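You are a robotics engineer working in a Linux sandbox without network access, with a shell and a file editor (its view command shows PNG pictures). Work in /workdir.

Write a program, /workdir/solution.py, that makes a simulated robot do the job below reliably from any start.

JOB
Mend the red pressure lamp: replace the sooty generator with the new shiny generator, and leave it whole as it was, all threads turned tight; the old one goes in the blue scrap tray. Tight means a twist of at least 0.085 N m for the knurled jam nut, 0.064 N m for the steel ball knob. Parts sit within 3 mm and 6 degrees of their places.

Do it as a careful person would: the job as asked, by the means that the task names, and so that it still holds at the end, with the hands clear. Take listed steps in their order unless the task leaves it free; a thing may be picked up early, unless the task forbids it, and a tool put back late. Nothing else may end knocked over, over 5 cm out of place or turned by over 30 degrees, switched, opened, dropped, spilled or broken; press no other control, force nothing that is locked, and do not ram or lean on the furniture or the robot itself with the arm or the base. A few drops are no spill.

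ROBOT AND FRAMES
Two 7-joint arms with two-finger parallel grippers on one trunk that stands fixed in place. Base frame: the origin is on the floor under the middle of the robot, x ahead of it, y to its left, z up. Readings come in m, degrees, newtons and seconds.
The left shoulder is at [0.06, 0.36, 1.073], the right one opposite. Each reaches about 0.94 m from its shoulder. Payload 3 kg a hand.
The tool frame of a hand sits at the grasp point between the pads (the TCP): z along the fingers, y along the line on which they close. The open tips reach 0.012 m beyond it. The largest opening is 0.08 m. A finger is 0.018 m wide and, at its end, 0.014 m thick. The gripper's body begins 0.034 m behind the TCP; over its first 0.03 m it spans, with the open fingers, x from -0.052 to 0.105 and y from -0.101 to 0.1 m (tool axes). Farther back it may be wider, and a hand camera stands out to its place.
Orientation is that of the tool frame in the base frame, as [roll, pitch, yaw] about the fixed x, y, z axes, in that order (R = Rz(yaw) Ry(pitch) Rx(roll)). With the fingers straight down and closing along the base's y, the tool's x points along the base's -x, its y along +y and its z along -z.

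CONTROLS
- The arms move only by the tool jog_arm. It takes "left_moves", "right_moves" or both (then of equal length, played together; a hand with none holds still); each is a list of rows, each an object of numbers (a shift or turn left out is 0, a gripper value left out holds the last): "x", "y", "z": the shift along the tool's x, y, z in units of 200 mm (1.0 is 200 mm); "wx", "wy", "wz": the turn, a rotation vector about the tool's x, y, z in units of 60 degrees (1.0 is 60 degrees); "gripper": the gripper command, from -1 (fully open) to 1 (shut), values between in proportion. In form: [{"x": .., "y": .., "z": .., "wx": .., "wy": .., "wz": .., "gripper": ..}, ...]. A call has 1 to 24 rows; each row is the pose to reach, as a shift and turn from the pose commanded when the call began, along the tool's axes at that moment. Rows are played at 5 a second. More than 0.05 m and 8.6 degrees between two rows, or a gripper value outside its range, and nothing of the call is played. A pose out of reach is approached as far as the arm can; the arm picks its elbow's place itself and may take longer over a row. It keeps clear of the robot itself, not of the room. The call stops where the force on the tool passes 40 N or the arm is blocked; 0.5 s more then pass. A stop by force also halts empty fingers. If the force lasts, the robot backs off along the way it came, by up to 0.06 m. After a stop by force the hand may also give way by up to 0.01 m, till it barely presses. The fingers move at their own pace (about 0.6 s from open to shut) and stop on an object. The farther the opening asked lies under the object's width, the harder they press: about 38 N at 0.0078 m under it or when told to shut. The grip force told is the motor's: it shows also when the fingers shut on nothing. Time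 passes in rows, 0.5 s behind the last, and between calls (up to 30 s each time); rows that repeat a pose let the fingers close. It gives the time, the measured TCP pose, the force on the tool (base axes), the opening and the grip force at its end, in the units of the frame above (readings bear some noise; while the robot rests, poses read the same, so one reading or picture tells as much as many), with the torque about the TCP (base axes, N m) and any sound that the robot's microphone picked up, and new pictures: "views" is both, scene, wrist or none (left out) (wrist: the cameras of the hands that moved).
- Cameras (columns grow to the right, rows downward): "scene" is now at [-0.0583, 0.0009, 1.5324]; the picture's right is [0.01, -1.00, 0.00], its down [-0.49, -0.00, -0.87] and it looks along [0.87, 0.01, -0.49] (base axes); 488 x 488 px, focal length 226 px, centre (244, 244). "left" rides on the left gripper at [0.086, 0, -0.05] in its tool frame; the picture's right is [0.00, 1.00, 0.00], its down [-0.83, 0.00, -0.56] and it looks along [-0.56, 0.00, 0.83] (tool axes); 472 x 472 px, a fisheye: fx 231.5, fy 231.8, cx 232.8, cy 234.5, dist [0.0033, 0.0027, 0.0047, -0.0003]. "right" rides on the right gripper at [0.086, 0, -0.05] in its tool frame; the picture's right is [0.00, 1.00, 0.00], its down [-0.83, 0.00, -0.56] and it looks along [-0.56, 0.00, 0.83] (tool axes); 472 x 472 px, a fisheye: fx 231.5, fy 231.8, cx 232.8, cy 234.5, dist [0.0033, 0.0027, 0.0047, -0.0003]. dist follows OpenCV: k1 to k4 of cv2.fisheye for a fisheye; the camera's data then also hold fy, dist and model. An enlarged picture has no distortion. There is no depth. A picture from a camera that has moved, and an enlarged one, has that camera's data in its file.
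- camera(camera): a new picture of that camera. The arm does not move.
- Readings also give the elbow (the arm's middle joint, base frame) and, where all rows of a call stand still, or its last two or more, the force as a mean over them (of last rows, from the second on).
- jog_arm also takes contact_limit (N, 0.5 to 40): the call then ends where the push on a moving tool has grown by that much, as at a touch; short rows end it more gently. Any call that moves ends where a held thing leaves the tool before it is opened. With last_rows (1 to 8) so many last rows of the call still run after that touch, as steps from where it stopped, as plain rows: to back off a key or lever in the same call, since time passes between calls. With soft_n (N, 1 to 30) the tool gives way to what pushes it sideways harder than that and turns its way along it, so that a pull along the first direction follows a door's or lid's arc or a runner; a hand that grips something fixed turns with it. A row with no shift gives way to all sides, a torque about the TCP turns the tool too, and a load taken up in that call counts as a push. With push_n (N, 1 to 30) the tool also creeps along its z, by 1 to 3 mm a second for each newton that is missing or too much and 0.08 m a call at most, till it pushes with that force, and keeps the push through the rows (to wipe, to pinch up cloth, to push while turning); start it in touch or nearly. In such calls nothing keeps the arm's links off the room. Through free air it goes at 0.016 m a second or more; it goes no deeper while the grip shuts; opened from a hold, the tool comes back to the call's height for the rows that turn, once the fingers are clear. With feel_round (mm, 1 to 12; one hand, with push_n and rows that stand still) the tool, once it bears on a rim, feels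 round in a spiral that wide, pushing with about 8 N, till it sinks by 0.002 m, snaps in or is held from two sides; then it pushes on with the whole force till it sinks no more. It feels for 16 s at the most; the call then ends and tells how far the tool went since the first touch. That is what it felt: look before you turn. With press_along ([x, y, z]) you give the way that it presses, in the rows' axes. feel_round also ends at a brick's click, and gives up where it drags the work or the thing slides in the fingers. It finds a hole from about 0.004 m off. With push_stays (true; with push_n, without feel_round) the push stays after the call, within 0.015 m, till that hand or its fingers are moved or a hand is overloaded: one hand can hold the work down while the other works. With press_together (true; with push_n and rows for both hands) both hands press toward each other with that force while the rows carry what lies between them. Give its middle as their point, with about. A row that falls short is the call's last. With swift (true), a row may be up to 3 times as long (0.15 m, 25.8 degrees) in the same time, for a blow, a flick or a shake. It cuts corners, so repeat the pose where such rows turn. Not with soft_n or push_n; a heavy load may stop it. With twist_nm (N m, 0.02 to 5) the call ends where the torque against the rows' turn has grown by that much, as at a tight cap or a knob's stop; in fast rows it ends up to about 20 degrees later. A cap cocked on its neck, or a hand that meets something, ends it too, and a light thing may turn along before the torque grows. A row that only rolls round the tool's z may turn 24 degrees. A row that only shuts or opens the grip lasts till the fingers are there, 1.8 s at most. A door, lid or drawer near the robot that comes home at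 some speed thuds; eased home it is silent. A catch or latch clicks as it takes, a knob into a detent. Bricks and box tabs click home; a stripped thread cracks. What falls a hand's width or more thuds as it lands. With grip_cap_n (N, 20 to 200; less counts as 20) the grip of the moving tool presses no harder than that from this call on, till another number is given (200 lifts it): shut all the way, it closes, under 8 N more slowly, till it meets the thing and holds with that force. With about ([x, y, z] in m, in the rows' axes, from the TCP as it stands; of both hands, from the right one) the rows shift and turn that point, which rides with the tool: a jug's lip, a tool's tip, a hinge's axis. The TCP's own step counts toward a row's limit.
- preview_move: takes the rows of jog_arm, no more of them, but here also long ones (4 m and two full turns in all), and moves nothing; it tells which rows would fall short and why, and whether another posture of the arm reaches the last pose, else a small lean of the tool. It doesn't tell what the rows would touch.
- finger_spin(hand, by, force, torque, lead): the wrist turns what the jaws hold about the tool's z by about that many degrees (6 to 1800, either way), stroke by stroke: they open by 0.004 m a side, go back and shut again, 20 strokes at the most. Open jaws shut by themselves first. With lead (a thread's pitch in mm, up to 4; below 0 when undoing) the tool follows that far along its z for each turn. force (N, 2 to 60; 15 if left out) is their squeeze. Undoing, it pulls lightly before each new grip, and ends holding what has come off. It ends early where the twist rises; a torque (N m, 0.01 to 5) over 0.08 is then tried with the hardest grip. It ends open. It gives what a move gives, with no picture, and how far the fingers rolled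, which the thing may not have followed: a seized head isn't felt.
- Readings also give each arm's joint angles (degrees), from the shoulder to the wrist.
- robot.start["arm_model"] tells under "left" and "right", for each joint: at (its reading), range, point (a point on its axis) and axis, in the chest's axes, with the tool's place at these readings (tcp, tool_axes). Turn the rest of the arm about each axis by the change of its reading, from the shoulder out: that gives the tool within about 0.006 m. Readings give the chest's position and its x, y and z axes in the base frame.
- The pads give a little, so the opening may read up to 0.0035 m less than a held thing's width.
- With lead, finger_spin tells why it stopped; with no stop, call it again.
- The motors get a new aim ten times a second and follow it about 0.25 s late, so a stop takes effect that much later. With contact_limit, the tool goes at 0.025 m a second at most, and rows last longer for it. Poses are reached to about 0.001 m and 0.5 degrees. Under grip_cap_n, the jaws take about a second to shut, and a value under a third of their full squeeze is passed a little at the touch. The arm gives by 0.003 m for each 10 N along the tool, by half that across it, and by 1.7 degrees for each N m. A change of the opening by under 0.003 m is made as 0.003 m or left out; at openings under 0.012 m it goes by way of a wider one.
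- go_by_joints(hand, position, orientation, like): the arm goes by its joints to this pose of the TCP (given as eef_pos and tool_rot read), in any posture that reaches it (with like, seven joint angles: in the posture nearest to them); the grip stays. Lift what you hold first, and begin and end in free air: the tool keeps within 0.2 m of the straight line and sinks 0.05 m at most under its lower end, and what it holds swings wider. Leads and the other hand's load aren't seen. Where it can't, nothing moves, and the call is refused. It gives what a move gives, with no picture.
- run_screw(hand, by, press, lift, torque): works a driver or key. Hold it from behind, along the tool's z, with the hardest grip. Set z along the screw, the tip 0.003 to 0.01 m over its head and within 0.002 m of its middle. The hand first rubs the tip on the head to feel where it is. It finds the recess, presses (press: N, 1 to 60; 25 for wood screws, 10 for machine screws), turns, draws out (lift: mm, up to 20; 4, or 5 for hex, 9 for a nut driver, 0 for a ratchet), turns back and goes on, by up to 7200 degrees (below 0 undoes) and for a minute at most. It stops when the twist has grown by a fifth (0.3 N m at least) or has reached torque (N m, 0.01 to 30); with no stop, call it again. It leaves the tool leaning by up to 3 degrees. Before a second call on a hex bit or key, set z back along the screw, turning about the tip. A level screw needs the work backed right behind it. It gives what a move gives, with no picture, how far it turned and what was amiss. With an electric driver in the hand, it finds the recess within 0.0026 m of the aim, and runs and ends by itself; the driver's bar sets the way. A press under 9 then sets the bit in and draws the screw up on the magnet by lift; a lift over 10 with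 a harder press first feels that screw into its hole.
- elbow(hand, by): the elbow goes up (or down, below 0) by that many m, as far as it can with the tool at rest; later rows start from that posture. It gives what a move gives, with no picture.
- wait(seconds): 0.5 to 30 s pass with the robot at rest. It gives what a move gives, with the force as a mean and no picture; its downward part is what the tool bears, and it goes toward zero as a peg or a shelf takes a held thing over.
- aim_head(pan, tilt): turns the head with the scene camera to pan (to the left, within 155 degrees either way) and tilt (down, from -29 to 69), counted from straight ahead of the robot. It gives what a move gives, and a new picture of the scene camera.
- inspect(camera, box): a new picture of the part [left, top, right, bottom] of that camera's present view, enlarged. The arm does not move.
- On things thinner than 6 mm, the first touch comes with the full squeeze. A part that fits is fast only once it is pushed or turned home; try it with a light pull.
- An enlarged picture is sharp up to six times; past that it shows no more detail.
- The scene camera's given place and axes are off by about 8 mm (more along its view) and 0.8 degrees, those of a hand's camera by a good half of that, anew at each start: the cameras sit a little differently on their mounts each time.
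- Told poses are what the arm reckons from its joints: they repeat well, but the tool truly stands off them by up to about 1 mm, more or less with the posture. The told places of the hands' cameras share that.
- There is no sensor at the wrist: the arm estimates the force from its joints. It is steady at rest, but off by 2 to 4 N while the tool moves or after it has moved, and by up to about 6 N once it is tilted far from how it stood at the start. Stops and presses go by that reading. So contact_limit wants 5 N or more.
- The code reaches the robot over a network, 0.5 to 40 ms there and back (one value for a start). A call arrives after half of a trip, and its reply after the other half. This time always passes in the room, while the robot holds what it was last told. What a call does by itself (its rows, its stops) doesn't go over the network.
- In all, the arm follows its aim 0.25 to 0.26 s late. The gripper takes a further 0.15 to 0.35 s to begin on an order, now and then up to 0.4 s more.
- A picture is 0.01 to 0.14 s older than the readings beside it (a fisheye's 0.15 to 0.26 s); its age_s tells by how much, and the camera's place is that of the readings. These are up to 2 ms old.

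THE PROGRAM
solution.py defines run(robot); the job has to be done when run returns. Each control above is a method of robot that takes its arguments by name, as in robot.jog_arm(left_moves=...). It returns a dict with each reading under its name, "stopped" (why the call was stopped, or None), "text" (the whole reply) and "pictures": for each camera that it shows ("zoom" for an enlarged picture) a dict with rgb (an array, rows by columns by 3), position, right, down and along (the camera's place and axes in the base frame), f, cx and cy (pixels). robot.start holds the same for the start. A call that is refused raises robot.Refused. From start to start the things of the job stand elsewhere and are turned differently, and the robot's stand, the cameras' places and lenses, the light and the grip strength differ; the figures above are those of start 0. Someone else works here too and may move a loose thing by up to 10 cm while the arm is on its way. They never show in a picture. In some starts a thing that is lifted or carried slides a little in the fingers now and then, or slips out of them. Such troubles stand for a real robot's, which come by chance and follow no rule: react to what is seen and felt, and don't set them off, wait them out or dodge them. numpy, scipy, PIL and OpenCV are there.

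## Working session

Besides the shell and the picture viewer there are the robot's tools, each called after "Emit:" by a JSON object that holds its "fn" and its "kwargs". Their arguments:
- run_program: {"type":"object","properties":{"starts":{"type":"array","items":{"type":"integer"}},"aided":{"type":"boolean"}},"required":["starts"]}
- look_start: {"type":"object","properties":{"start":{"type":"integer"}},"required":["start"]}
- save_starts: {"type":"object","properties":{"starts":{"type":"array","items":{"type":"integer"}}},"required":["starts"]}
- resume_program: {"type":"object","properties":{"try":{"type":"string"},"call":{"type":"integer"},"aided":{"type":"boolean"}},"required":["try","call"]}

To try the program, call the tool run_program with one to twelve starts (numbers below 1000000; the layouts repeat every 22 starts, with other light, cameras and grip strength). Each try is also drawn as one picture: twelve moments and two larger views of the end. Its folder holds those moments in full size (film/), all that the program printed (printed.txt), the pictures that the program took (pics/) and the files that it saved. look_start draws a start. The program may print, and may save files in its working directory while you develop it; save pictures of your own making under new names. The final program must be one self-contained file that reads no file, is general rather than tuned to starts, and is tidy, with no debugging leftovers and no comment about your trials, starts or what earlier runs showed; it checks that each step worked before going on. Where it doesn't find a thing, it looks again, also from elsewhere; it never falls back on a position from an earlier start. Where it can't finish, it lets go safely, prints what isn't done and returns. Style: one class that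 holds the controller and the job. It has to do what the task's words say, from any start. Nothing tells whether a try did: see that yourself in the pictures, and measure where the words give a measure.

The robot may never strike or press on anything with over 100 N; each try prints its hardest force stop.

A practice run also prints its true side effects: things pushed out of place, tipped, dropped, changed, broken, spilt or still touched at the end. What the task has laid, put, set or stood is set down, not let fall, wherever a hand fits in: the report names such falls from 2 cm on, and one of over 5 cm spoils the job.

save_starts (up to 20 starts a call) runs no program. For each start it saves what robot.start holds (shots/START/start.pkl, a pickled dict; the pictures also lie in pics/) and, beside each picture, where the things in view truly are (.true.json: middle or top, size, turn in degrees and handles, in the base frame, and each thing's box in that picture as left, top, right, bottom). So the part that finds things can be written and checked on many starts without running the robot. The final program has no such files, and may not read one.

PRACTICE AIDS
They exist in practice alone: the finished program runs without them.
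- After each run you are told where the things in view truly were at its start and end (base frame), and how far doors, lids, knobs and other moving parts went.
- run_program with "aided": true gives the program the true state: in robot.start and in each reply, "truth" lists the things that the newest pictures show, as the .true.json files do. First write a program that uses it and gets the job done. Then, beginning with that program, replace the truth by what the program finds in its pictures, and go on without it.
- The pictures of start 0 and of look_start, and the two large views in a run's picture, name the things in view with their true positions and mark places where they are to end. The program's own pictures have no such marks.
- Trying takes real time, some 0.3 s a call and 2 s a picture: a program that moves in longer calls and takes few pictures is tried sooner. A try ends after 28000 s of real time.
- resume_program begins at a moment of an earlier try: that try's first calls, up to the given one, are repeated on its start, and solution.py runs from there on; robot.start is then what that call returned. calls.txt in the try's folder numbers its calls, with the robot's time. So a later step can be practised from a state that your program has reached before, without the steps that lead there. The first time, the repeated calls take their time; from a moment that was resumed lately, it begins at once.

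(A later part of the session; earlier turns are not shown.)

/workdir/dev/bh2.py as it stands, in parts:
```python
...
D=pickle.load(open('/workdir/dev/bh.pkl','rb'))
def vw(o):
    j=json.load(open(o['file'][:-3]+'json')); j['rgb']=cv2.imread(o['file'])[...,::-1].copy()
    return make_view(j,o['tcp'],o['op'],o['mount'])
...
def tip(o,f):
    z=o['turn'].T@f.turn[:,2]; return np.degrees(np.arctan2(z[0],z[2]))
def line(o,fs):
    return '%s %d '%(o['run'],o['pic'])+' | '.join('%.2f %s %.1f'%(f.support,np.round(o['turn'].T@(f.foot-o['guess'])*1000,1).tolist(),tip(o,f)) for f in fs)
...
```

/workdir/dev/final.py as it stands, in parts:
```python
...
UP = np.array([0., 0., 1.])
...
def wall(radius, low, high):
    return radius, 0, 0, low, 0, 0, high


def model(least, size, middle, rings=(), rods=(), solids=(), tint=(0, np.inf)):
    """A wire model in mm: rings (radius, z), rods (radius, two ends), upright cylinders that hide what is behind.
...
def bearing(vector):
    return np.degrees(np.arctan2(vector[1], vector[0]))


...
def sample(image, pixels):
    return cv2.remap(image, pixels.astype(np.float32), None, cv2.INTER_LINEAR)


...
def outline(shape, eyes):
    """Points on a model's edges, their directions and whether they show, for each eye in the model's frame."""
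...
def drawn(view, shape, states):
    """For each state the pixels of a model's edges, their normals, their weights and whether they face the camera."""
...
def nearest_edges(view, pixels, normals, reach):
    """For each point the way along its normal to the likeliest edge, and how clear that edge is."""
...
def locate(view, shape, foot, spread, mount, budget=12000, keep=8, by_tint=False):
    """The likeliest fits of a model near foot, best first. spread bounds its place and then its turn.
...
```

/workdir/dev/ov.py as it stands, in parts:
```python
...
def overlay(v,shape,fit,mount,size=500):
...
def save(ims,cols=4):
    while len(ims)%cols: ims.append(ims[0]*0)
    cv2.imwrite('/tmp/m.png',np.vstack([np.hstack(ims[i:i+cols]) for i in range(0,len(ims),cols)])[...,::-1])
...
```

View /tmp/m.png

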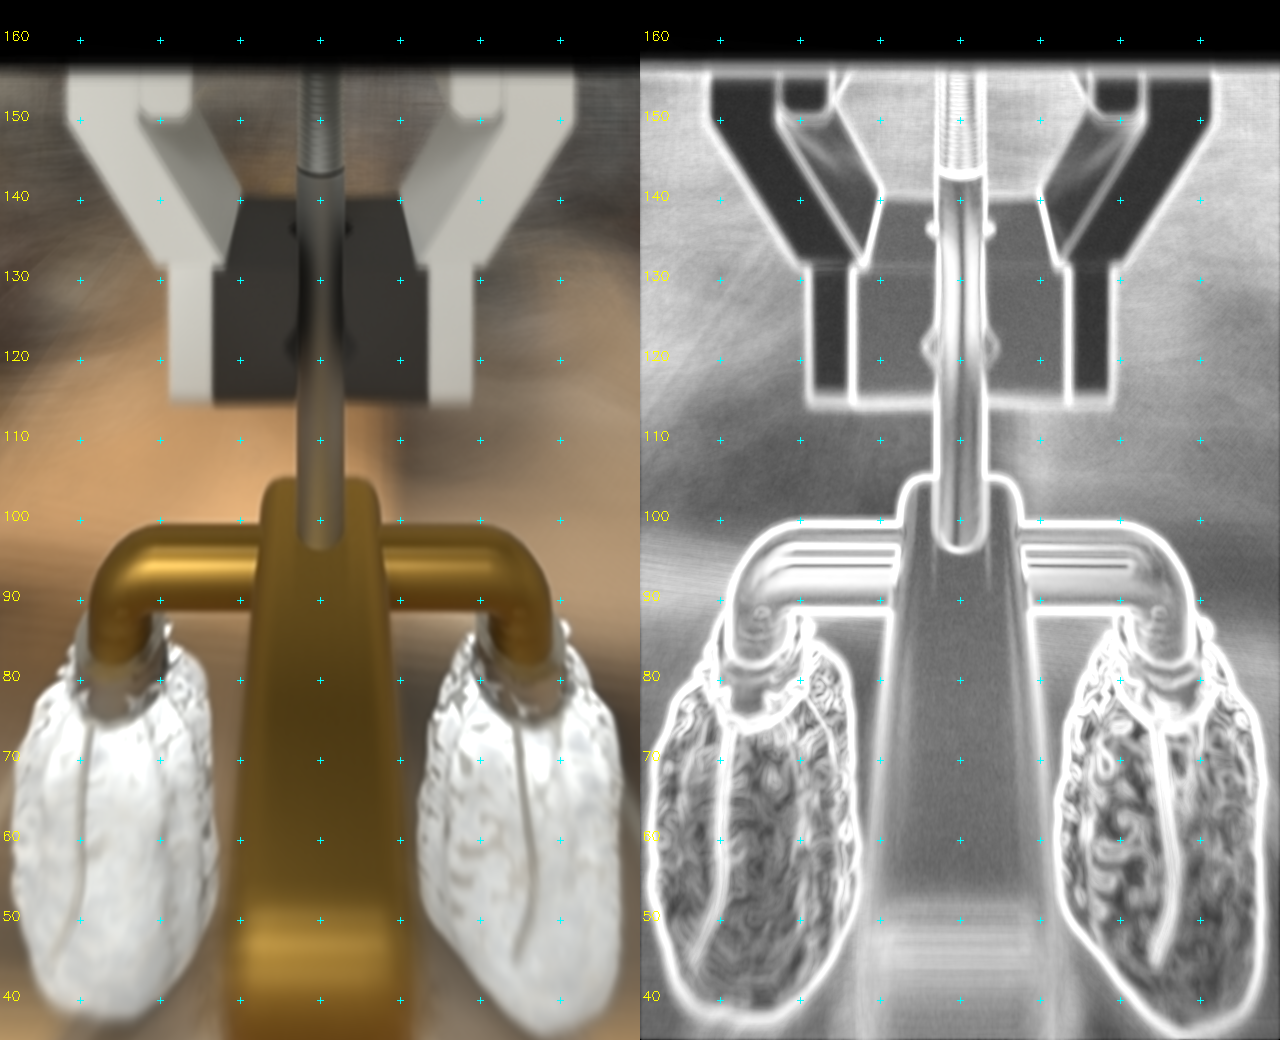

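```bash
cd /workdir; cat > dev/bh6.py <<'E'
from bh2 import *
import sys,time
def mk(kind):
    rings=[(2,158),(3,144.4),(3,99.3),(5.55,.6),(7.7,10.3)]
    rods=[wall(3,104,156),(0,8,-5.5,98,8,5.5,98),(0,-35,-5,88,-35,5,88)]+[(0,-32,y,97,-6,y,97) for y in (-7.8,7.8)]
    rods+=[(3.8,0,9*s,94.2,0,20*s,94.2) for s in (-1,1)]
    rods+=[(12.5,0,25.3*s,55,0,25.3*s,67) for s in (-1,1)]
    if kind>=1: rods+=[(3.8,0,21.5*s,94.,0,24.8*s,90.7) for s in (-1,1)]
    if kind>=2: rods+=[(0,-3,-1,144.4,-3,1,144.4)]
    return model(.35,130,110,rings=rings,rods=rods,solids=[(0,0,3,99,157),(0,0,5.55,0,86),(0,0,7.7,10.3,12),(-27,0,8,75,86),(-14,0,7,80,97)])
def free(o,M,budget=12000,mid=.131):
    v=vw(o); yaw=bearing(o['turn'][:,0])
    shape=dict(M,turn=o['turn'],yaw=yaw,middle=mid)
    same=locate(v,shape,o['guess'],[.002,.002,.001,0,0,5],o['mount'])[0]
    return v,shape,[same]+locate(v,shape,o['guess']-.007*UP,[.01,.002,.014,0,9,5],o['mount'],budget)[:3]
if __name__=='__main__':
    k=int(sys.argv[1]); M=mk(k); ims=[]
    for o in X:
        t=time.process_time(); v,shape,fs=free(o,M,40000); print(line(o,fs)[4:],'%.1fs'%(time.process_time()-t))
        if o['pic'] in (566,576,606,646): ims+=[overlay(v,shape,fs[1],o['mount'],700)]
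    save(ims,2)
    R=[]
    for o in D[::4]:
        v,shape,fs=free(o,M,40000); f=fs[1]
        R.append([fs[0].support,f.support,*(o['turn'].T@(fs[0].foot-o['guess'])*1000),*(o['turn'].T@(f.foot-o['guess'])*1000),tip(o,f)])
    R=np.array(R); np.set_printoptions(precision=2,suppress=True,linewidth=150); print(np.percentile(R,[0,10,50,90,100],axis=0))
E
cd dev; (OMP_NUM_THREADS=1 python3 bh6.py 0 > /tmp/o0 &  OMP_NUM_THREADS=1 python3 bh6.py 2 >/tmp/o1; wait); cat /tmp/o0; echo; cat /tmp/o1
```

```text
start46 560 0.20 [-1.1, 0.2, -0.2] -0.0 | 0.79 [0.9, -0.0, -13.6] -2.7 | 0.77 [1.4, 0.0, -11.6] -3.9 | 0.72 [4.6, -0.0, -15.0] -4.4 3.6s
start46 566 0.19 [-0.9, -0.4, -0.2] 0.0 | 0.70 [1.8, -0.0, -12.0] -3.9 | 0.68 [5.5, 0.0, -14.5] -5.0 | 0.66 [8.5, 0.1, -12.0] -7.8 3.6s
start46 572 0.18 [0.3, -1.8, 0.1] -0.0 | 0.71 [2.0, 0.0, -11.2] -4.4 | 0.71 [2.0, 0.0, -11.2] -4.4 | 0.64 [4.4, -0.0, -15.4] -4.1 3.6s
start46 576 0.21 [-0.9, -0.5, -0.3] 0.0 | 0.76 [1.8, -0.0, -12.8] -3.4 | 0.69 [4.7, 0.0, -15.1] -4.4 | 0.65 [8.7, 0.1, -12.2] -7.8 3.4s
start46 582 0.15 [-0.9, -0.4, -0.2] 0.0 | 0.71 [2.3, -0.0, -11.3] -4.4 | 0.69 [2.5, -0.0, -12.3] -4.0 | 0.60 [-2.1, -0.2, -18.6] 1.2 3.3s
start46 695 0.21 [-0.7, -0.4, -0.2] 0.0 | 0.74 [4.5, -0.2, -11.8] -5.2 | 0.70 [10.1, -0.1, -11.6] -8.3 | 0.69 [8.5, -0.1, -13.8] -6.5 3.6s
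start46 762 0.20 [-1.6, -0.4, -0.4] -0.0 | 0.77 [6.2, -0.1, -12.9] -5.2 | 0.77 [6.1, -0.1, -12.8] -5.3 | 0.70 [9.5, -0.1, -14.4] -6.7 3.7s
start46 767 0.23 [-1.3, 0.6, -0.3] -0.0 | 0.77 [6.0, -0.1, -11.1] -6.1 | 0.76 [6.3, -0.1, -12.8] -5.3 | 0.62 [9.0, -0.1, -15.2] -6.2 3.2s
start48 601 0.38 [1.3, 0.3, 0.2] -0.0 | 0.60 [19.5, 0.4, -6.3] -7.0 | 0.60 [18.9, 0.3, -3.5] -8.2 | 0.55 [5.6, -0.3, 1.6] -2.6 3.1s
start48 606 0.33 [1.3, 0.2, 0.3] -0.0 | 0.58 [17.6, 0.0, -0.6] -8.4 | 0.56 [18.7, 0.3, -5.9] -6.6 | 0.53 [14.0, -0.3, 2.7] -6.1 2.9s
start48 640 0.31 [0.2, 0.2, -0.1] 0.0 | 0.71 [18.2, -0.2, -2.5] -8.9 | 0.65 [18.8, -0.1, -5.8] -8.2 | 0.57 [18.9, 0.2, -7.1] -7.2 3.6s
start48 646 0.34 [0.3, -0.1, -0.0] -0.0 | 0.61 [19.0, 0.6, -10.6] -5.7 | 0.60 [17.5, -0.3, -2.8] -8.3 | 0.58 [10.2, 0.0, -1.4] -5.3 3.2s
start48 655 0.30 [0.1, -0.0, 0.0] 0.0 | 0.73 [19.1, 0.0, -0.4] -10.5 | 0.59 [19.6, -0.2, -7.4] -7.7 | 0.54 [14.3, 0.2, -0.1] -6.2 3.3s
start48 663 0.30 [0.2, -0.0, 0.1] -0.0 | 0.71 [18.2, 0.0, -1.2] -9.8 | 0.58 [19.8, -0.0, -7.0] -8.0 | 0.55 [14.6, -0.1, -0.5] -6.2 3.4s
[[ 0.42  0.62 -0.55 -1.21 -0.27 -0.47 -1.66 -2.93 -4.81]
 [ 0.58  0.63 -0.36 -0.55 -0.19 -0.19 -0.56 -1.55 -1.64]
 [ 0.65  0.68  0.01 -0.09 -0.02  0.72 -0.08 -0.78  0.1 ]
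 [ 0.73  0.76  0.38  0.29  0.08  3.88  0.35 -0.18  0.51]
 [ 0.76  0.8   1.6   0.78  0.28 14.75  0.76  1.05  1.26]]

start46 560 0.18 [1.1, 1.1, 0.3] -0.0 | 0.75 [1.5, 0.0, -11.6] -4.0 | 0.75 [1.4, -0.0, -11.6] -3.9 | 0.58 [-1.2, 0.0, -20.1] 1.1 4.0s
start46 566 0.19 [-1.9, 0.2, -0.5] -0.0 | 0.68 [1.3, -0.0, -11.8] -3.8 | 0.68 [1.4, -0.0, -11.8] -3.8 | 0.65 [2.1, -0.1, -14.6] -3.1 4.0s
start46 572 0.18 [0.2, -1.8, 0.1] -0.0 | 0.71 [2.0, 0.0, -11.2] -4.4 | 0.71 [2.1, 0.0, -11.1] -4.4 | 0.55 [2.4, 0.2, -18.7] -1.3 4.0s
start46 576 0.18 [-1.6, 0.2, -0.4] -0.0 | 0.70 [1.3, -0.0, -11.8] -3.8 | 0.70 [1.3, -0.0, -11.8] -3.8 | 0.66 [3.0, -0.1, -14.2] -3.7 4.1s
start46 582 0.18 [-1.1, -0.4, -0.2] 0.0 | 0.69 [2.3, -0.0, -11.4] -4.4 | 0.69 [2.2, -0.0, -11.4] -4.3 | 0.54 [2.0, 0.1, -18.6] -1.2 4.0s
start46 695 0.21 [-0.8, -0.4, -0.2] 0.0 | 0.73 [4.5, -0.2, -11.4] -5.3 | 0.73 [4.5, -0.2, -11.4] -5.3 | 0.69 [6.1, -0.2, -13.2] -5.4 3.9s
start46 762 0.21 [-2.5, -1.6, -0.5] 0.0 | 0.75 [6.4, -0.1, -13.0] -5.3 | 0.72 [5.9, -0.1, -11.3] -5.9 | 0.71 [5.7, -0.1, -11.3] -5.9 4.1s
start46 767 0.22 [-1.7, 0.6, -0.5] -0.0 | 0.75 [6.1, -0.1, -11.2] -6.1 | 0.74 [6.3, -0.1, -12.0] -5.7 | 0.59 [12.9, -0.1, -11.6] -9.7 4.2s
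start48 601 0.33 [1.2, 0.3, 0.2] -0.0 | 0.59 [19.7, 0.3, -3.1] -8.7 | 0.57 [19.8, 0.4, -6.1] -7.2 | 0.47 [12.0, -0.2, 4.6] -8.0 3.5s
start48 606 0.31 [1.5, 0.2, 0.4] -0.0 | 0.52 [19.6, 0.3, -5.7] -7.2 | 0.51 [15.2, -0.5, 3.6] -8.3 | 0.51 [18.4, 0.1, 0.1] -8.9 3.4s
start48 640 0.30 [0.3, 0.1, -0.1] 0.0 | 0.68 [19.2, -0.1, -0.3] -10.6 | 0.62 [18.2, -0.1, -6.2] -7.7 | 0.54 [17.6, 0.2, -8.1] -6.1 4.0s
start48 646 0.33 [0.2, 0.4, 0.3] 0.0 | 0.58 [18.2, 0.6, -10.6] -5.3 | 0.54 [16.3, -0.1, -0.6] -9.0 | 0.54 [20.4, 0.2, -3.0] -9.8 3.9s
start48 655 0.29 [0.8, 0.3, 0.4] -0.0 | 0.69 [20.3, 0.0, 0.7] -11.5 | 0.56 [18.9, -0.2, -7.8] -7.1 | 0.50 [22.2, 0.6, -8.9] -7.2 3.7s
start48 663 0.29 [0.2, 0.0, 0.1] -0.0 | 0.66 [18.9, 0.1, -0.6] -10.4 | 0.60 [17.5, 0.6, -10.1] -5.1 | 0.59 [18.3, 0.6, -10.6] -5.3 3.8s
[[ 0.4   0.59 -0.8  -1.19 -0.51 -1.37 -1.6  -3.76 -4.27]
 [ 0.58  0.61 -0.41 -0.48 -0.19 -0.1  -0.5  -1.   -1.78]
 [ 0.63  0.65 -0.05 -0.1   0.12  0.82 -0.07 -0.46 -0.14]
 [ 0.7   0.72  0.43  0.25  0.3   2.5   0.32  0.68  0.34]
 [ 0.74  0.76  1.53  0.72  0.41 13.22  0.76  1.18  1.  ]]
```

```bash
cd /workdir; cat > dev/bh7.py <<'E'
from bh6 import *
def run(M,mid,sp,budget,keep,second,sub=4):
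    def go(o):
        v=vw(o); yaw=bearing(o['turn'][:,0]); shape=dict(M,turn=o['turn'],yaw=yaw,middle=mid)
        same=locate(v,shape,o['guess'],[.002,.002,.001,0,0,5],o['mount'])[0]
        f=locate(v,shape,o['guess']-.006*UP,sp,o['mount'],budget,keep)[0]
        if second: f=locate(v,dict(shape,turn=f.turn),f.foot,second,o['mount'])[0]
        return same,f
    t=time.process_time()
    print('mid',mid,sp,budget,keep,second)
    r=[go(o) for o in X]
    print('  ',' | '.join('%.2f %.0f,%.0f %.1f'%(f.support,*(o['turn'].T@(f.foot-o['guess'])*1000)[[0,2]],tip(o,f)) for o,(s,f) in zip(X,r)),'cpu %.1f'%((time.process_time()-t)/len(X)))
    R=[]
    for o in D[1::sub]:
        s,f=go(o); R.append([s.support,f.support-s.support,*(o['turn'].T@(f.foot-o['guess'])*1000)[[0,2]],tip(o,f)])
    R=np.array(R); np.set_printoptions(precision=2,suppress=True,linewidth=150); print(np.percentile(R,[0,10,50,90,100],axis=0).T,flush=True)
if __name__=='__main__':
    k=int(sys.argv[1]); M=mk(k)
    run(M,.095,[.014,.002,.014,0,12,5],12000,8,None,6)
    run(M,.095,[.014,.002,.014,0,12,5],30000,16,None,6)
    run(M,.095,[.014,.002,.014,0,12,5],12000,8,[.003,.001,.003,0,5,2],6)
E
cd dev; (OMP_NUM_THREADS=1 python3 bh7.py 0 > /tmp/o0 &  OMP_NUM_THREADS=1 python3 bh7.py 2 >/tmp/o1; wait); cat /tmp/o0; echo; cat /tmp/o1
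```

```text
mid 0.095 [0.014, 0.002, 0.014, 0, 12, 5] 12000 8 None
   0.77 2,-11 -4.2 | 0.69 2,-11 -4.5 | 0.70 2,-11 -4.7 | 0.75 2,-11 -4.3 | 0.71 3,-11 -4.7 | 0.73 5,-11 -5.5 | 0.70 8,-12 -6.5 | 0.75 6,-11 -6.5 | 0.72 22,8 -14.9 | 0.72 22,10 -15.8 | 0.71 20,2 -12.1 | 0.64 24,1 -13.5 | 0.67 24,0 -13.1 | 0.72 20,2 -12.4 cpu 0.9
[[ 0.55  0.58  0.72  0.78  0.8 ]
 [-0.05  0.    0.03  0.08  0.12]
 [-0.17  0.42  0.97  6.21  7.4 ]
 [-2.6  -0.72 -0.31  0.98  1.55]
 [-5.18 -3.76 -0.15  0.1   0.11]]
mid 0.095 [0.014, 0.002, 0.014, 0, 12, 5] 30000 16 None
   0.77 2,-11 -4.3 | 0.69 2,-11 -4.4 | 0.70 2,-11 -4.7 | 0.75 2,-11 -4.3 | 0.71 3,-11 -4.7 | 0.73 5,-11 -5.5 | 0.74 6,-11 -6.2 | 0.75 6,-11 -6.5 | 0.68 21,5 -12.8 | 0.62 20,8 -12.4 | 0.70 20,2 -12.1 | 0.70 20,3 -12.4 | 0.67 23,0 -13.0 | 0.66 24,0 -13.3 cpu 2.2
[[ 0.55  0.58  0.72  0.78  0.8 ]
 [-0.05 -0.    0.02  0.09  0.13]
 [-0.38  0.17  0.99  7.3   8.33]
 [-2.13 -0.96 -0.32  1.17  1.8 ]
 [-5.24 -4.74 -0.25  0.11  0.51]]
mid 0.095 [0.014, 0.002, 0.014, 0, 12, 5] 12000 8 [0.003, 0.001, 0.003, 0, 5, 2]
   0.77 2,-11 -4.3 | 0.69 2,-11 -4.4 | 0.70 2,-11 -4.7 | 0.75 2,-11 -4.3 | 0.71 3,-11 -4.7 | 0.73 5,-11 -5.6 | 0.75 6,-12 -5.6 | 0.75 7,-10 -6.5 | 0.73 22,9 -15.2 | 0.72 22,10 -16.1 | 0.71 20,2 -12.2 | 0.73 20,1 -11.5 | 0.73 20,1 -11.5 | 0.71 20,3 -12.7 cpu 1.5
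[[ 0.55  0.58  0.72  0.78  0.8 ]
 [-0.02  0.    0.03  0.1   0.13]
 [-0.18  0.43  1.09  6.27  7.39]
 [-2.23 -0.75 -0.27  0.9   1.41]
 [-4.88 -3.34 -0.36  0.05  0.07]]

mid 0.095 [0.014, 0.002, 0.014, 0, 12, 5] 12000 8 None
   0.75 2,-11 -4.2 | 0.62 7,-9 -6.8 | 0.70 2,-11 -4.7 | 0.71 2,-12 -4.0 | 0.52 7,-11 -7.2 | 0.72 5,-11 -5.6 | 0.72 6,-11 -6.1 | 0.74 6,-11 -6.3 | 0.71 22,10 -16.1 | 0.58 23,0 -11.5 | 0.68 20,2 -12.2 | 0.61 24,1 -13.3 | 0.70 20,3 -12.6 | 0.68 20,3 -12.7 cpu 1.0
[[ 0.57  0.58  0.7   0.75  0.77]
 [-0.01 -0.01  0.01  0.05  0.13]
 [-0.5   0.04  1.01  2.22  5.56]
 [-1.93 -0.57  0.31  0.99  1.15]
 [-3.8  -1.8  -0.31  0.08  0.61]]
mid 0.095 [0.014, 0.002, 0.014, 0, 12, 5] 30000 16 None
   0.75 2,-11 -4.2 | 0.68 2,-11 -4.2 | 0.70 2,-11 -4.7 | 0.71 2,-12 -4.1 | 0.69 2,-11 -4.6 | 0.72 5,-11 -5.6 | 0.71 6,-11 -6.2 | 0.74 6,-11 -6.3 | 0.59 21,-3 -9.3 | 0.55 19,-3 -8.7 | 0.68 20,2 -12.2 | 0.68 20,2 -12.3 | 0.70 20,3 -12.6 | 0.68 20,3 -12.5 cpu 2.3
[[ 0.57  0.58  0.7   0.75  0.77]
 [-0.01 -0.01  0.01  0.06  0.13]
 [-0.75 -0.01  1.04  3.33  7.3 ]
 [-1.87 -0.55  0.34  1.02  1.81]
 [-4.96 -2.29 -0.44  0.08  0.79]]
mid 0.095 [0.014, 0.002, 0.014, 0, 12, 5] 12000 8 [0.003, 0.001, 0.003, 0, 5, 2]
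   0.75 2,-11 -4.3 | 0.66 2,-11 -4.8 | 0.70 2,-11 -4.7 | 0.71 1,-12 -4.0 | 0.69 3,-11 -4.7 | 0.72 5,-11 -5.5 | 0.71 6,-11 -6.2 | 0.74 6,-11 -6.4 | 0.71 22,11 -16.3 | 0.63 22,-1 -10.5 | 0.68 20,2 -12.3 | 0.71 20,1 -11.5 | 0.69 21,3 -12.8 | 0.68 20,3 -12.8 cpu 1.9
[[ 0.57  0.58  0.7   0.75  0.77]
 [-0.01 -0.01  0.01  0.05  0.13]
 [-0.22 -0.06  1.1   2.18  5.59]
 [-1.85 -0.47  0.44  0.91  1.14]
 [-3.59 -1.71 -0.36 -0.01  0.33]]
```

```bash
cd /workdir; cat > dev/bh8.py <<'E'
from bh7 import *
def mk2(kind):
    rings=[(2,158),(3,144.4),(3,99.3)]
    rods=[wall(3,104,156),(0,8,-5.5,98,8,5.5,98),(0,-35,-5,88,-35,5,88)]+[(0,-32,y,97,-6,y,97) for y in (-7.8,7.8)]
    rods+=[(3.8,0,9*s,94.2,0,20*s,94.2) for s in (-1,1)]
    rods+=[(12.5,0,25.3*s,55,0,25.3*s,67) for s in (-1,1)]
    if kind>=1: rods+=[(0,-3,-1,144.4,-3,1,144.4)]
    if kind>=2: rods+=[(3.8,0,21.5*s,94.,0,24.8*s,90.7) for s in (-1,1)]
    return model(.35,130,110,rings=rings,rods=rods,solids=[(0,0,3,99,157)])
if __name__=='__main__':
    for k in sys.argv[1:]:
        print('kind',k); run(mk2(int(k)),.095,[.014,.002,.014,0,14,5],12000,8,None,2)
E
cd dev; (OMP_NUM_THREADS=1 python3 bh8.py 0 1 > /tmp/o0 &  OMP_NUM_THREADS=1 python3 bh8.py 2 >/tmp/o1; wait); cat /tmp/o0; echo; cat /tmp/o1
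```

```text
kind 0
mid 0.095 [0.014, 0.002, 0.014, 0, 14, 5] 12000 8 None
   0.77 2,-11 -4.3 | 0.69 2,-11 -4.5 | 0.70 2,-11 -4.7 | 0.75 2,-11 -4.3 | 0.71 3,-11 -4.7 | 0.73 5,-11 -5.6 | 0.74 6,-11 -6.2 | 0.75 6,-11 -6.5 | 0.64 22,-1 -10.7 | 0.64 22,-2 -10.3 | 0.69 23,-1 -12.4 | 0.70 20,3 -12.4 | 0.72 20,2 -12.4 | 0.72 20,3 -12.6 cpu 0.4
[[  0.25   0.67   0.73   0.79   0.82]
 [ -0.03  -0.     0.01   0.06   0.13]
 [ -3.25  -1.58   0.45   1.72  37.04]
 [ -8.82  -2.26  -0.73   0.02   0.72]
 [-13.3   -0.78   0.27   2.46   3.33]]
kind 1
mid 0.095 [0.014, 0.002, 0.014, 0, 14, 5] 12000 8 None
   0.78 2,-11 -4.2 | 0.70 2,-11 -4.4 | 0.71 2,-11 -4.6 | 0.76 2,-11 -4.3 | 0.72 2,-11 -4.6 | 0.74 5,-11 -5.5 | 0.74 6,-11 -6.2 | 0.76 6,-11 -6.5 | 0.73 22,10 -16.2 | 0.72 22,10 -16.0 | 0.71 20,2 -12.1 | 0.70 20,3 -12.4 | 0.73 20,2 -12.4 | 0.72 20,3 -12.6 cpu 0.5
[[  0.24   0.68   0.74   0.79   0.82]
 [ -0.04  -0.     0.01   0.05   0.15]
 [ -3.47  -1.72   0.33   1.51  37.04]
 [ -8.82  -2.34  -0.61   0.04   0.73]
 [-13.3   -0.64   0.33   2.66   3.76]]

kind 2
mid 0.095 [0.014, 0.002, 0.014, 0, 14, 5] 12000 8 None
   0.75 2,-11 -4.1 | 0.68 2,-11 -4.1 | 0.70 2,-11 -4.7 | 0.71 2,-11 -4.1 | 0.69 2,-11 -4.6 | 0.72 5,-11 -5.6 | 0.71 6,-11 -6.2 | 0.74 6,-11 -6.4 | 0.72 22,10 -16.1 | 0.70 22,10 -16.1 | 0.64 21,0 -11.9 | 0.68 20,3 -12.4 | 0.70 20,3 -12.6 | 0.68 20,3 -12.6 cpu 0.5
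[[ 0.26  0.65  0.7   0.75  0.77]
 [-0.06 -0.01  0.01  0.03  0.18]
 [-5.98 -0.74  1.03  1.96 10.32]
 [-4.59 -1.5  -0.01  0.68  1.12]
 [-3.38 -1.23 -0.45  0.77 11.53]]
```

```bash
cd /workdir; cat > dev/bh9.py <<'E'
from bh8 import *
M=mk2(1); ims=[]
for o in D[int(sys.argv[1])::2]:
    v=vw(o); yaw=bearing(o['turn'][:,0]); shape=dict(M,turn=o['turn'],yaw=yaw,middle=.095)
    s=locate(v,shape,o['guess'],[.002,.002,.001,0,0,5],o['mount'])[0]
    d=locate(v,shape,o['guess']-.009*UP,[.002,.002,.014,0,0,5],o['mount'])[0]
    f=locate(v,shape,o['guess']-.006*UP,[.014,.002,.014,0,14,5],o['mount'])[0]
    if f.support-s.support>.07 or s.support<.58 or d.support-s.support>.05:
        print(line(o,[s,d,f]),o['tilt'], o['true'] is not None and np.round(1000*(o['true']-o['guess']),1))
        ims+=[overlay(v,shape,x,o['mount'],400) for x in (s,f)]
if sys.argv[1]=='1': save(ims[:12],4)
E
cd dev; (OMP_NUM_THREADS=1 python3 bh9.py 0 > /tmp/o0 &  OMP_NUM_THREADS=1 python3 bh9.py 1 >/tmp/o1; wait); cat /tmp/o0; echo; cat /tmp/o1
```

```text
041_start10 87 0.70 [-0.3, 0.0, -0.4] 0.0 | 0.76 [0.5, -0.0, -1.1] 0.0 | 0.76 [-2.2, -0.1, -2.8] 2.7 0 [-1.   0.2 -1.7]
041_start17 24 0.66 [-0.3, -0.0, -0.0] 0.0 | 0.78 [0.5, -0.1, -0.9] 0.0 | 0.79 [0.1, -0.1, -1.2] 0.4 0 [-0.7 -0.1 -0.2]
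041_start17 87 0.71 [-0.4, -0.4, -0.4] -0.0 | 0.77 [1.1, -0.3, -1.9] 0.0 | 0.78 [-1.8, -0.2, -3.4] 2.7 1 [-0.9 -0.1 -1.5]
041_start19 25 0.70 [-0.5, -0.0, 0.2] -0.0 | 0.77 [0.1, 0.1, -0.5] -0.0 | 0.78 [-0.5, 0.0, -0.9] 0.6 0 [-1.   0.2  0.4]
041_start6 24 0.67 [-0.4, -0.0, 0.3] -0.0 | 0.72 [0.1, -0.0, -0.3] -0.0 | 0.72 [-0.3, -0.1, -0.6] 0.4 0 [-0.9 -0.2  0.6]
043_start2 28 0.71 [-0.4, 0.0, 0.2] -0.0 | 0.77 [0.2, 0.0, -0.4] 0.0 | 0.77 [0.2, 0.0, -0.5] 0.0 0 [-1.5  0.1  0.2]
043_start2 91 0.74 [-0.1, 0.1, 0.2] 0.0 | 0.80 [0.6, 0.0, -0.6] 0.0 | 0.80 [0.5, 0.0, -0.8] 0.2 0 [-1.1  0.3  0.1]
043_start8 28 0.71 [-0.2, 0.1, 0.3] 0.0 | 0.78 [0.4, 0.1, -0.4] 0.0 | 0.79 [-0.1, 0.1, -0.8] 0.5 0 [-0.3  1.8 -0.6]
045_start18 75 0.68 [-0.1, -0.4, 0.2] 0.0 | 0.73 [0.5, -0.4, -0.5] 0.0 | 0.75 [-1.6, -0.4, -2.2] 2.5 0 [ 0.  -0.   0.1]
045_start22 28 0.70 [-0.3, 0.5, 0.2] 0.0 | 0.76 [0.2, 0.4, -0.4] 0.0 | 0.76 [-0.2, 0.4, -0.7] 0.4 0 [-0.7  0.3  0.5]
045_start38 28 0.67 [-0.3, -0.6, -0.3] 0.0 | 0.72 [0.3, -0.7, -0.9] 0.0 | 0.70 [-0.3, -0.5, -0.8] 0.3 0 [-0.9 -1.7  0.5]
045_start38 75 0.72 [0.0, 0.4, 0.2] 0.0 | 0.77 [0.7, 0.4, -0.5] 0.0 | 0.80 [-3.1, 0.2, -2.3] 3.5 0 [-0.6 -1.1 -0.2]
049_start24 28 0.68 [-0.4, -0.1, 0.2] 0.0 | 0.73 [0.3, -0.1, -0.6] 0.0 | 0.73 [-0.1, -0.1, -0.9] 0.4 None False
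049_start28 28 0.70 [-0.0, -0.4, -0.3] 0.0 | 0.75 [0.4, -0.2, -0.6] 0.0 | 0.76 [0.1, -0.1, -0.9] 0.3 None False
049_start28 75 0.70 [-0.0, -0.7, 0.2] 0.0 | 0.76 [0.6, -0.7, -0.6] 0.0 | 0.77 [-1.4, -0.6, -2.5] 2.4 None False
049_start29 28 0.71 [-0.3, 0.1, 0.1] -0.0 | 0.76 [0.5, 0.1, -0.7] -0.0 | 0.76 [0.2, 0.1, -1.2] 0.5 None False
049_start36 28 0.66 [-0.2, 0.0, 0.1] 0.0 | 0.72 [0.6, -0.1, -0.7] -0.0 | 0.73 [0.5, -0.1, -1.0] 0.2 None False
049_start41 44 0.15 [0.6, 1.7, 0.1] -0.0 | 0.23 [0.3, 0.5, 5.1] -0.0 | 0.32 [39.9, 1.1, -7.9] -14.9 None False
049_start41 47 0.48 [1.6, -1.2, 0.3] -0.0 | 0.46 [0.8, -1.2, 1.2] -0.0 | 0.69 [11.0, -1.3, -3.8] -2.4 None False
049_start41 50 0.48 [0.7, -0.4, 0.2] -0.0 | 0.48 [1.0, -0.4, -0.3] -0.0 | 0.66 [8.7, 0.7, -5.1] -1.4 None False
049_start41 102 0.68 [0.3, -0.2, -0.0] -0.0 | 0.70 [0.5, 0.4, -0.6] -0.0 | 0.76 [-2.4, 0.4, -2.5] 2.8 None False
049_start55 28 0.65 [-0.5, 0.2, 0.3] 0.0 | 0.74 [0.1, 0.3, -0.4] 0.0 | 0.73 [-0.4, 0.3, -0.8] 0.6 None False
049_start55 76 0.71 [-0.1, 0.5, 0.2] 0.0 | 0.76 [0.3, 0.5, -0.3] 0.0 | 0.75 [-0.0, 0.6, -0.7] 0.5 None False

041_start13 92 0.69 [0.2, -0.1, -0.1] 0.0 | 0.71 [0.5, 0.0, -0.4] -0.0 | 0.79 [-0.9, 0.1, -2.1] 1.9 0 [-1.   0.1 -0.8]
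041_start17 88 0.68 [0.1, 0.1, -0.2] -0.0 | 0.70 [1.0, 0.1, -1.2] -0.0 | 0.76 [-0.8, -0.0, -3.0] 2.4 0 [-0.1  0.1 -1.3]
045_start26 29 0.62 [-1.6, 0.0, -0.8] -0.0 | 0.77 [0.1, 0.1, -2.5] -0.0 | 0.77 [0.3, 0.1, -2.4] -0.2 0 [ 0.5  1.2 -1.9]
049_start28 76 0.64 [-0.0, -0.0, 0.2] 0.0 | 0.71 [0.5, -0.1, -0.5] 0.0 | 0.73 [0.3, -0.1, -0.8] 0.3 None False
049_start36 79 0.66 [0.1, 0.2, 0.2] 0.0 | 0.71 [0.7, 0.1, -0.5] 0.0 | 0.71 [0.6, 0.1, -0.8] 0.3 None False
049_start41 45 0.24 [1.8, 0.4, 0.3] -0.0 | 0.31 [0.3, 0.3, 2.6] -0.0 | 0.37 [37.0, 1.6, -8.8] -13.3 None False
049_start41 48 0.47 [0.5, -0.2, -0.0] -0.0 | 0.48 [-0.1, -0.3, -3.4] 0.0 | 0.63 [8.9, 0.1, -4.3] -2.0 None False
```

View /tmp/m.png

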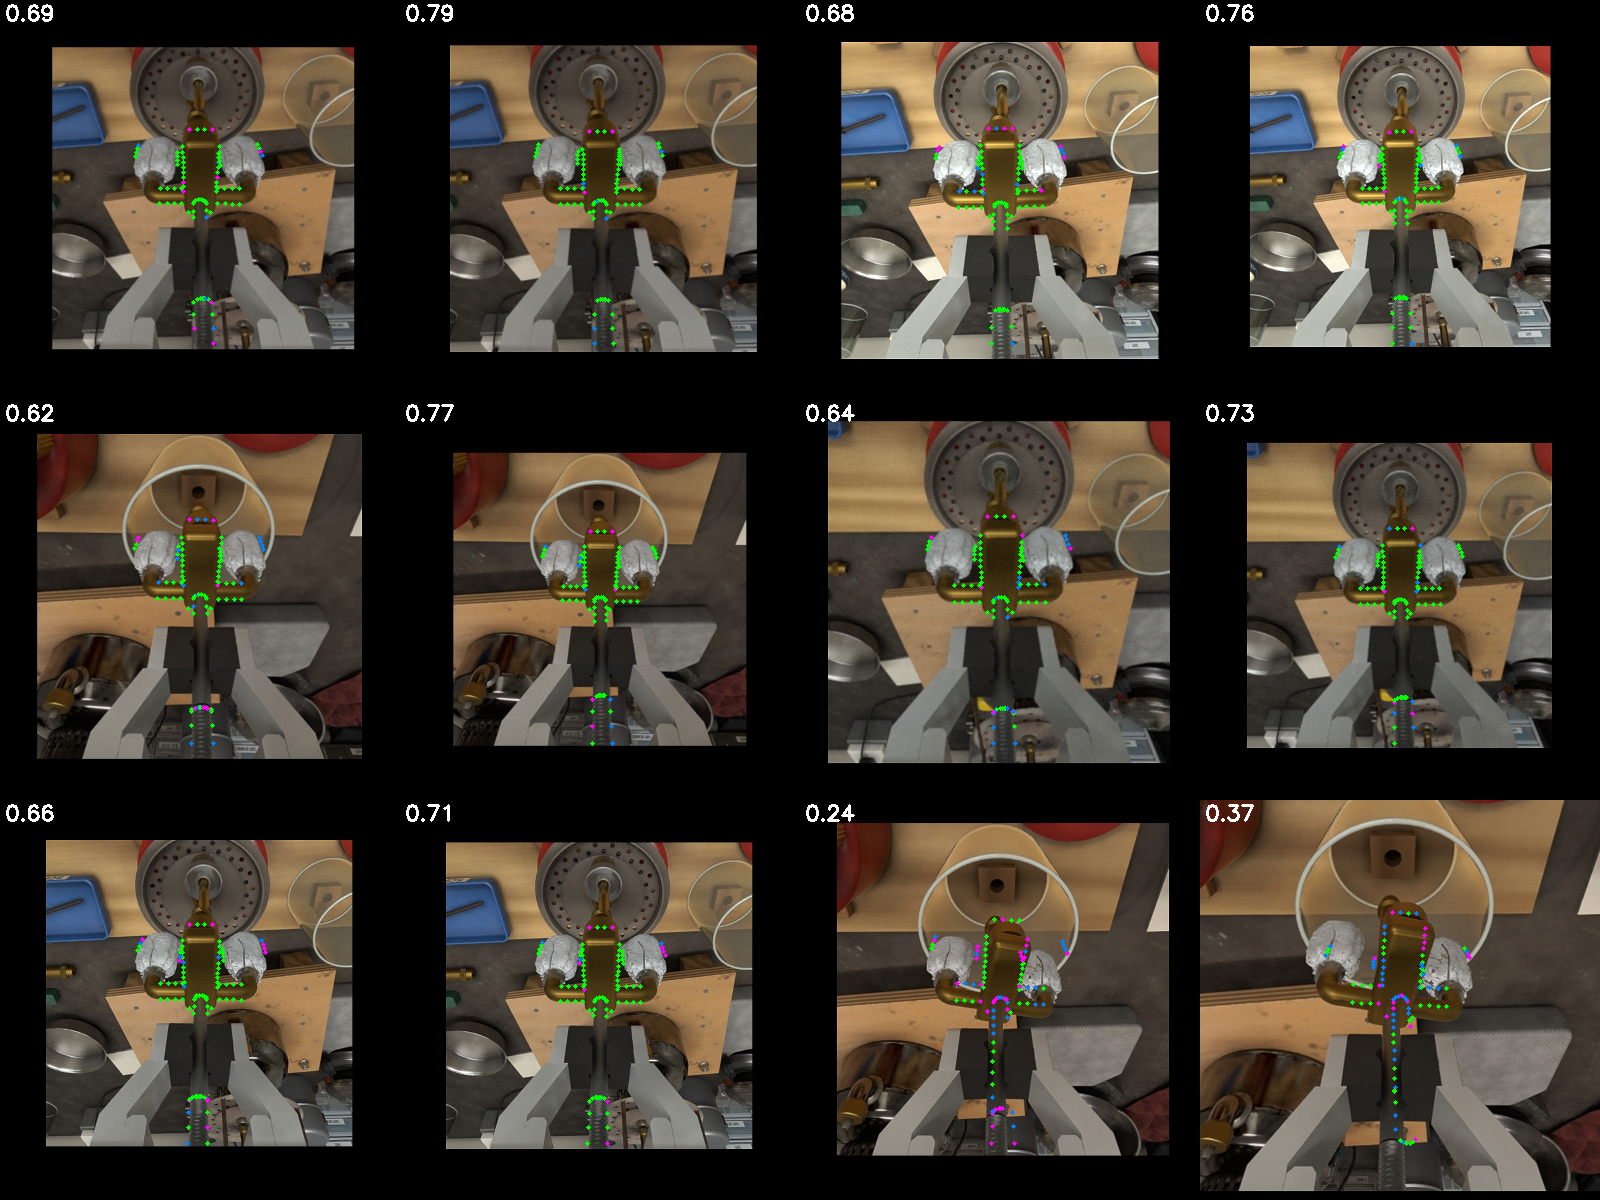

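```bash
cd /workdir; cat > dev/bh10.py <<'E'
from bh8 import *
import final as F
def mk3(my=25.2,mr=12.3,z0=60,z1=70,az=94.2,ar=3.8,hy=7.8,nose=88,rear=98,th=144.4):
    rings=[(2,158),(3,th),(3,99.3)]
    rods=[wall(3,104,156),(0,8,-5.5,rear,8,5.5,rear),(0,-35,-3,nose,-35,3,nose),(0,-3,-1,th,-3,1,th)]+[(0,-32,y,97,-6,y,97) for y in (-hy,hy)]
    rods+=[(ar,0,9*s,az,0,20*s,az) for s in (-1,1)]+[(mr,0,my*s,z0,0,my*s,z1) for s in (-1,1)]
    return model(.35,130,110,rings=rings,rods=rods,solids=[(0,0,3,99,157)])
if __name__=='__main__':
    M=mk3(); G=[];W=[];S=[]
    for o in D[::2]:
        v=vw(o); shape=dict(M,turn=o['turn'],yaw=0,middle=.095)
        s=locate(v,shape,o['guess'],[.0003,.002,.0003,0,0,5],o['mount'])[0]
        if s.support<.6: continue
        px,n,w,_=drawn(v,dict(shape,turn=s.turn),np.r_[s.foot,0,0,0,o['mount']][None])
        g,c=nearest_edges(v,px[0],n[0],2); G.append(g[:,None]*n[0]); W.append(w[0])
        e=sample(v['edges'],px)[0]; S.append(e[:,0]*(n[0,:,0]**2-n[0,:,1]**2)+e[:,1]*2*n[0,:,0]*n[0,:,1])
    G,W,S=np.median(G,0),np.mean(W,0),np.mean(S,0); print(len(G),v['f'])
    P=outline(M,np.array([[-.087,0,.183]]))[0][0]*1000
    for p,g,w,s in zip(P,G,W,S):
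        if w>.4: print(np.round(p).astype(int).tolist(),'%.1f,%.1f %.1f'%(*g,s),end=' | ')
E
cd dev; OMP_NUM_THREADS=1 python3 bh10.py
```

```text
134 393.5
[-3, -1, 144] 0.0,0.2 0.9 | [-2, -2, 144] 0.1,0.3 0.7 | [0, -3, 144] 0.1,-0.0 0.3 | [0, 3, 144] 0.1,0.0 0.2 | [-2, 2, 144] 0.0,-0.0 0.7 | [-3, 1, 144] -0.0,0.3 0.8 | [-3, -1, 99] -0.1,-0.4 0.9 | [-2, -2, 99] -0.1,-0.1 0.6 | [-1, -3, 99] 0.2,0.1 0.8 | [0, -3, 99] -0.2,0.0 0.8 | [0, 3, 99] 0.0,0.0 0.8 | [-1, 3, 99] 0.0,-0.0 0.8 | [-2, 2, 99] 0.1,-0.1 0.7 | [-3, 1, 99] 0.1,-0.4 0.7 | [0, 3, 104] 0.1,-0.0 0.8 | [0, 3, 108] 0.0,-0.0 0.9 | [0, 3, 112] 0.3,-0.0 0.9 | [0, 3, 148] -0.4,0.0 0.5 | [0, 3, 152] -0.7,0.0 0.6 | [0, 3, 156] -2.4,0.0 0.3 | [0, -3, 104] -0.2,-0.0 0.8 | [0, -3, 108] 0.1,0.0 0.9 | [0, -3, 112] 0.1,0.0 0.8 | [0, -3, 148] 0.6,0.0 0.5 | [0, -3, 152] 1.1,0.0 0.4 | [0, -3, 156] -1.1,-0.0 0.2 | [8, -6, 98] 0.0,0.2 0.9 | [8, 6, 98] 0.0,0.3 0.8 | [-35, -3, 88] -0.0,2.4 0.2 | [-35, -1, 88] 0.0,1.3 0.8 | [-35, 1, 88] 0.0,1.3 0.8 | [-35, 3, 88] -0.0,2.3 0.1 | [-3, -1, 144] -0.0,0.3 0.8 | [-3, 0, 144] 0.0,0.4 0.8 | [-3, 0, 144] 0.0,0.3 0.8 | [-3, 1, 144] -0.0,0.3 0.8 | [-32, -8, 97] 0.0,-0.0 0.8 | [-29, -8, 97] -0.0,0.0 0.9 | [-26, -8, 97] 0.0,-0.0 0.9 | [-23, -8, 97] 0.1,-0.0 0.9 | [-20, -8, 97] 0.0,-0.0 0.9 | [-18, -8, 97] -0.1,0.0 0.9 | [-15, -8, 97] -0.4,0.0 0.9 | [-12, -8, 97] -0.2,0.0 0.9 | [-9, -8, 97] -0.2,0.0 0.8 | [-6, -8, 97] -1.0,0.1 0.0 | [-32, 8, 97] -0.1,-0.0 0.8 | [-29, 8, 97] 0.0,0.0 0.9 | [-26, 8, 97] 0.0,0.0 0.9 | [-23, 8, 97] 0.2,0.0 0.9 | [-20, 8, 97] 0.7,0.0 0.9 | [-18, 8, 97] 0.8,0.0 0.9 | [-15, 8, 97] 0.6,0.0 0.9 | [-12, 8, 97] -0.0,-0.0 0.8 | [-9, 8, 97] 0.1,0.0 0.8 | [-6, 8, 97] 1.0,0.0 0.5 | [3, -9, 97] 0.0,-0.1 1.0 | [3, -13, 97] 0.0,-0.1 1.0 | [3, -16, 97] 0.0,-0.1 0.9 | [3, -20, 97] -0.0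,-0.0 0.9 | [-3, -9, 92] 0.0,-0.2 0.9 | [-3, -13, 92] 0.0,-0.2 1.0 | [-3, -16, 92] 0.0,-0.2 1.0 | [-3, -20, 92] -0.0,0.1 0.5 | [-3, 9, 92] 0.0,-0.1 0.9 | [-3, 13, 92] 0.0,-0.1 1.0 | [-3, 16, 92] 0.0,-0.1 1.0 | [-3, 20, 92] 0.0,0.0 0.5 | [3, 9, 97] 0.0,-0.1 0.9 | [3, 13, 97] 0.0,-0.2 1.0 | [3, 16, 97] 0.0,-0.1 1.0 | [3, 20, 97] 0.0,-0.1 1.0 | [2, -13, 60] -1.2,-0.2 0.7 | [2, -13, 63] -1.7,-0.2 0.7 | [2, -13, 67] -2.0,-0.2 0.5 | [2, -13, 70] -2.3,-0.3 0.4 | [-5, -36, 60] 0.5,0.2 0.7 | [-5, -36, 63] 0.5,0.2 0.9 | [-5, -36, 67] 0.3,0.1 0.8 | [-5, -36, 70] 0.2,0.1 0.9 | [-5, 36, 60] -2.3,0.9 0.5 | [-5, 36, 63] -2.6,0.9 0.3 | [-5, 36, 67] -3.0,1.1 0.1 | [-5, 36, 70] -2.6,1.0 0.1 | [2, 13, 60] -1.4,0.2 0.8 | [2, 13, 63] -1.0,0.1 0.7 | [2, 13, 67] 1.0,-0.1 0.8 | [2, 13, 70] 1.4,-0.2 0.8 | 
```

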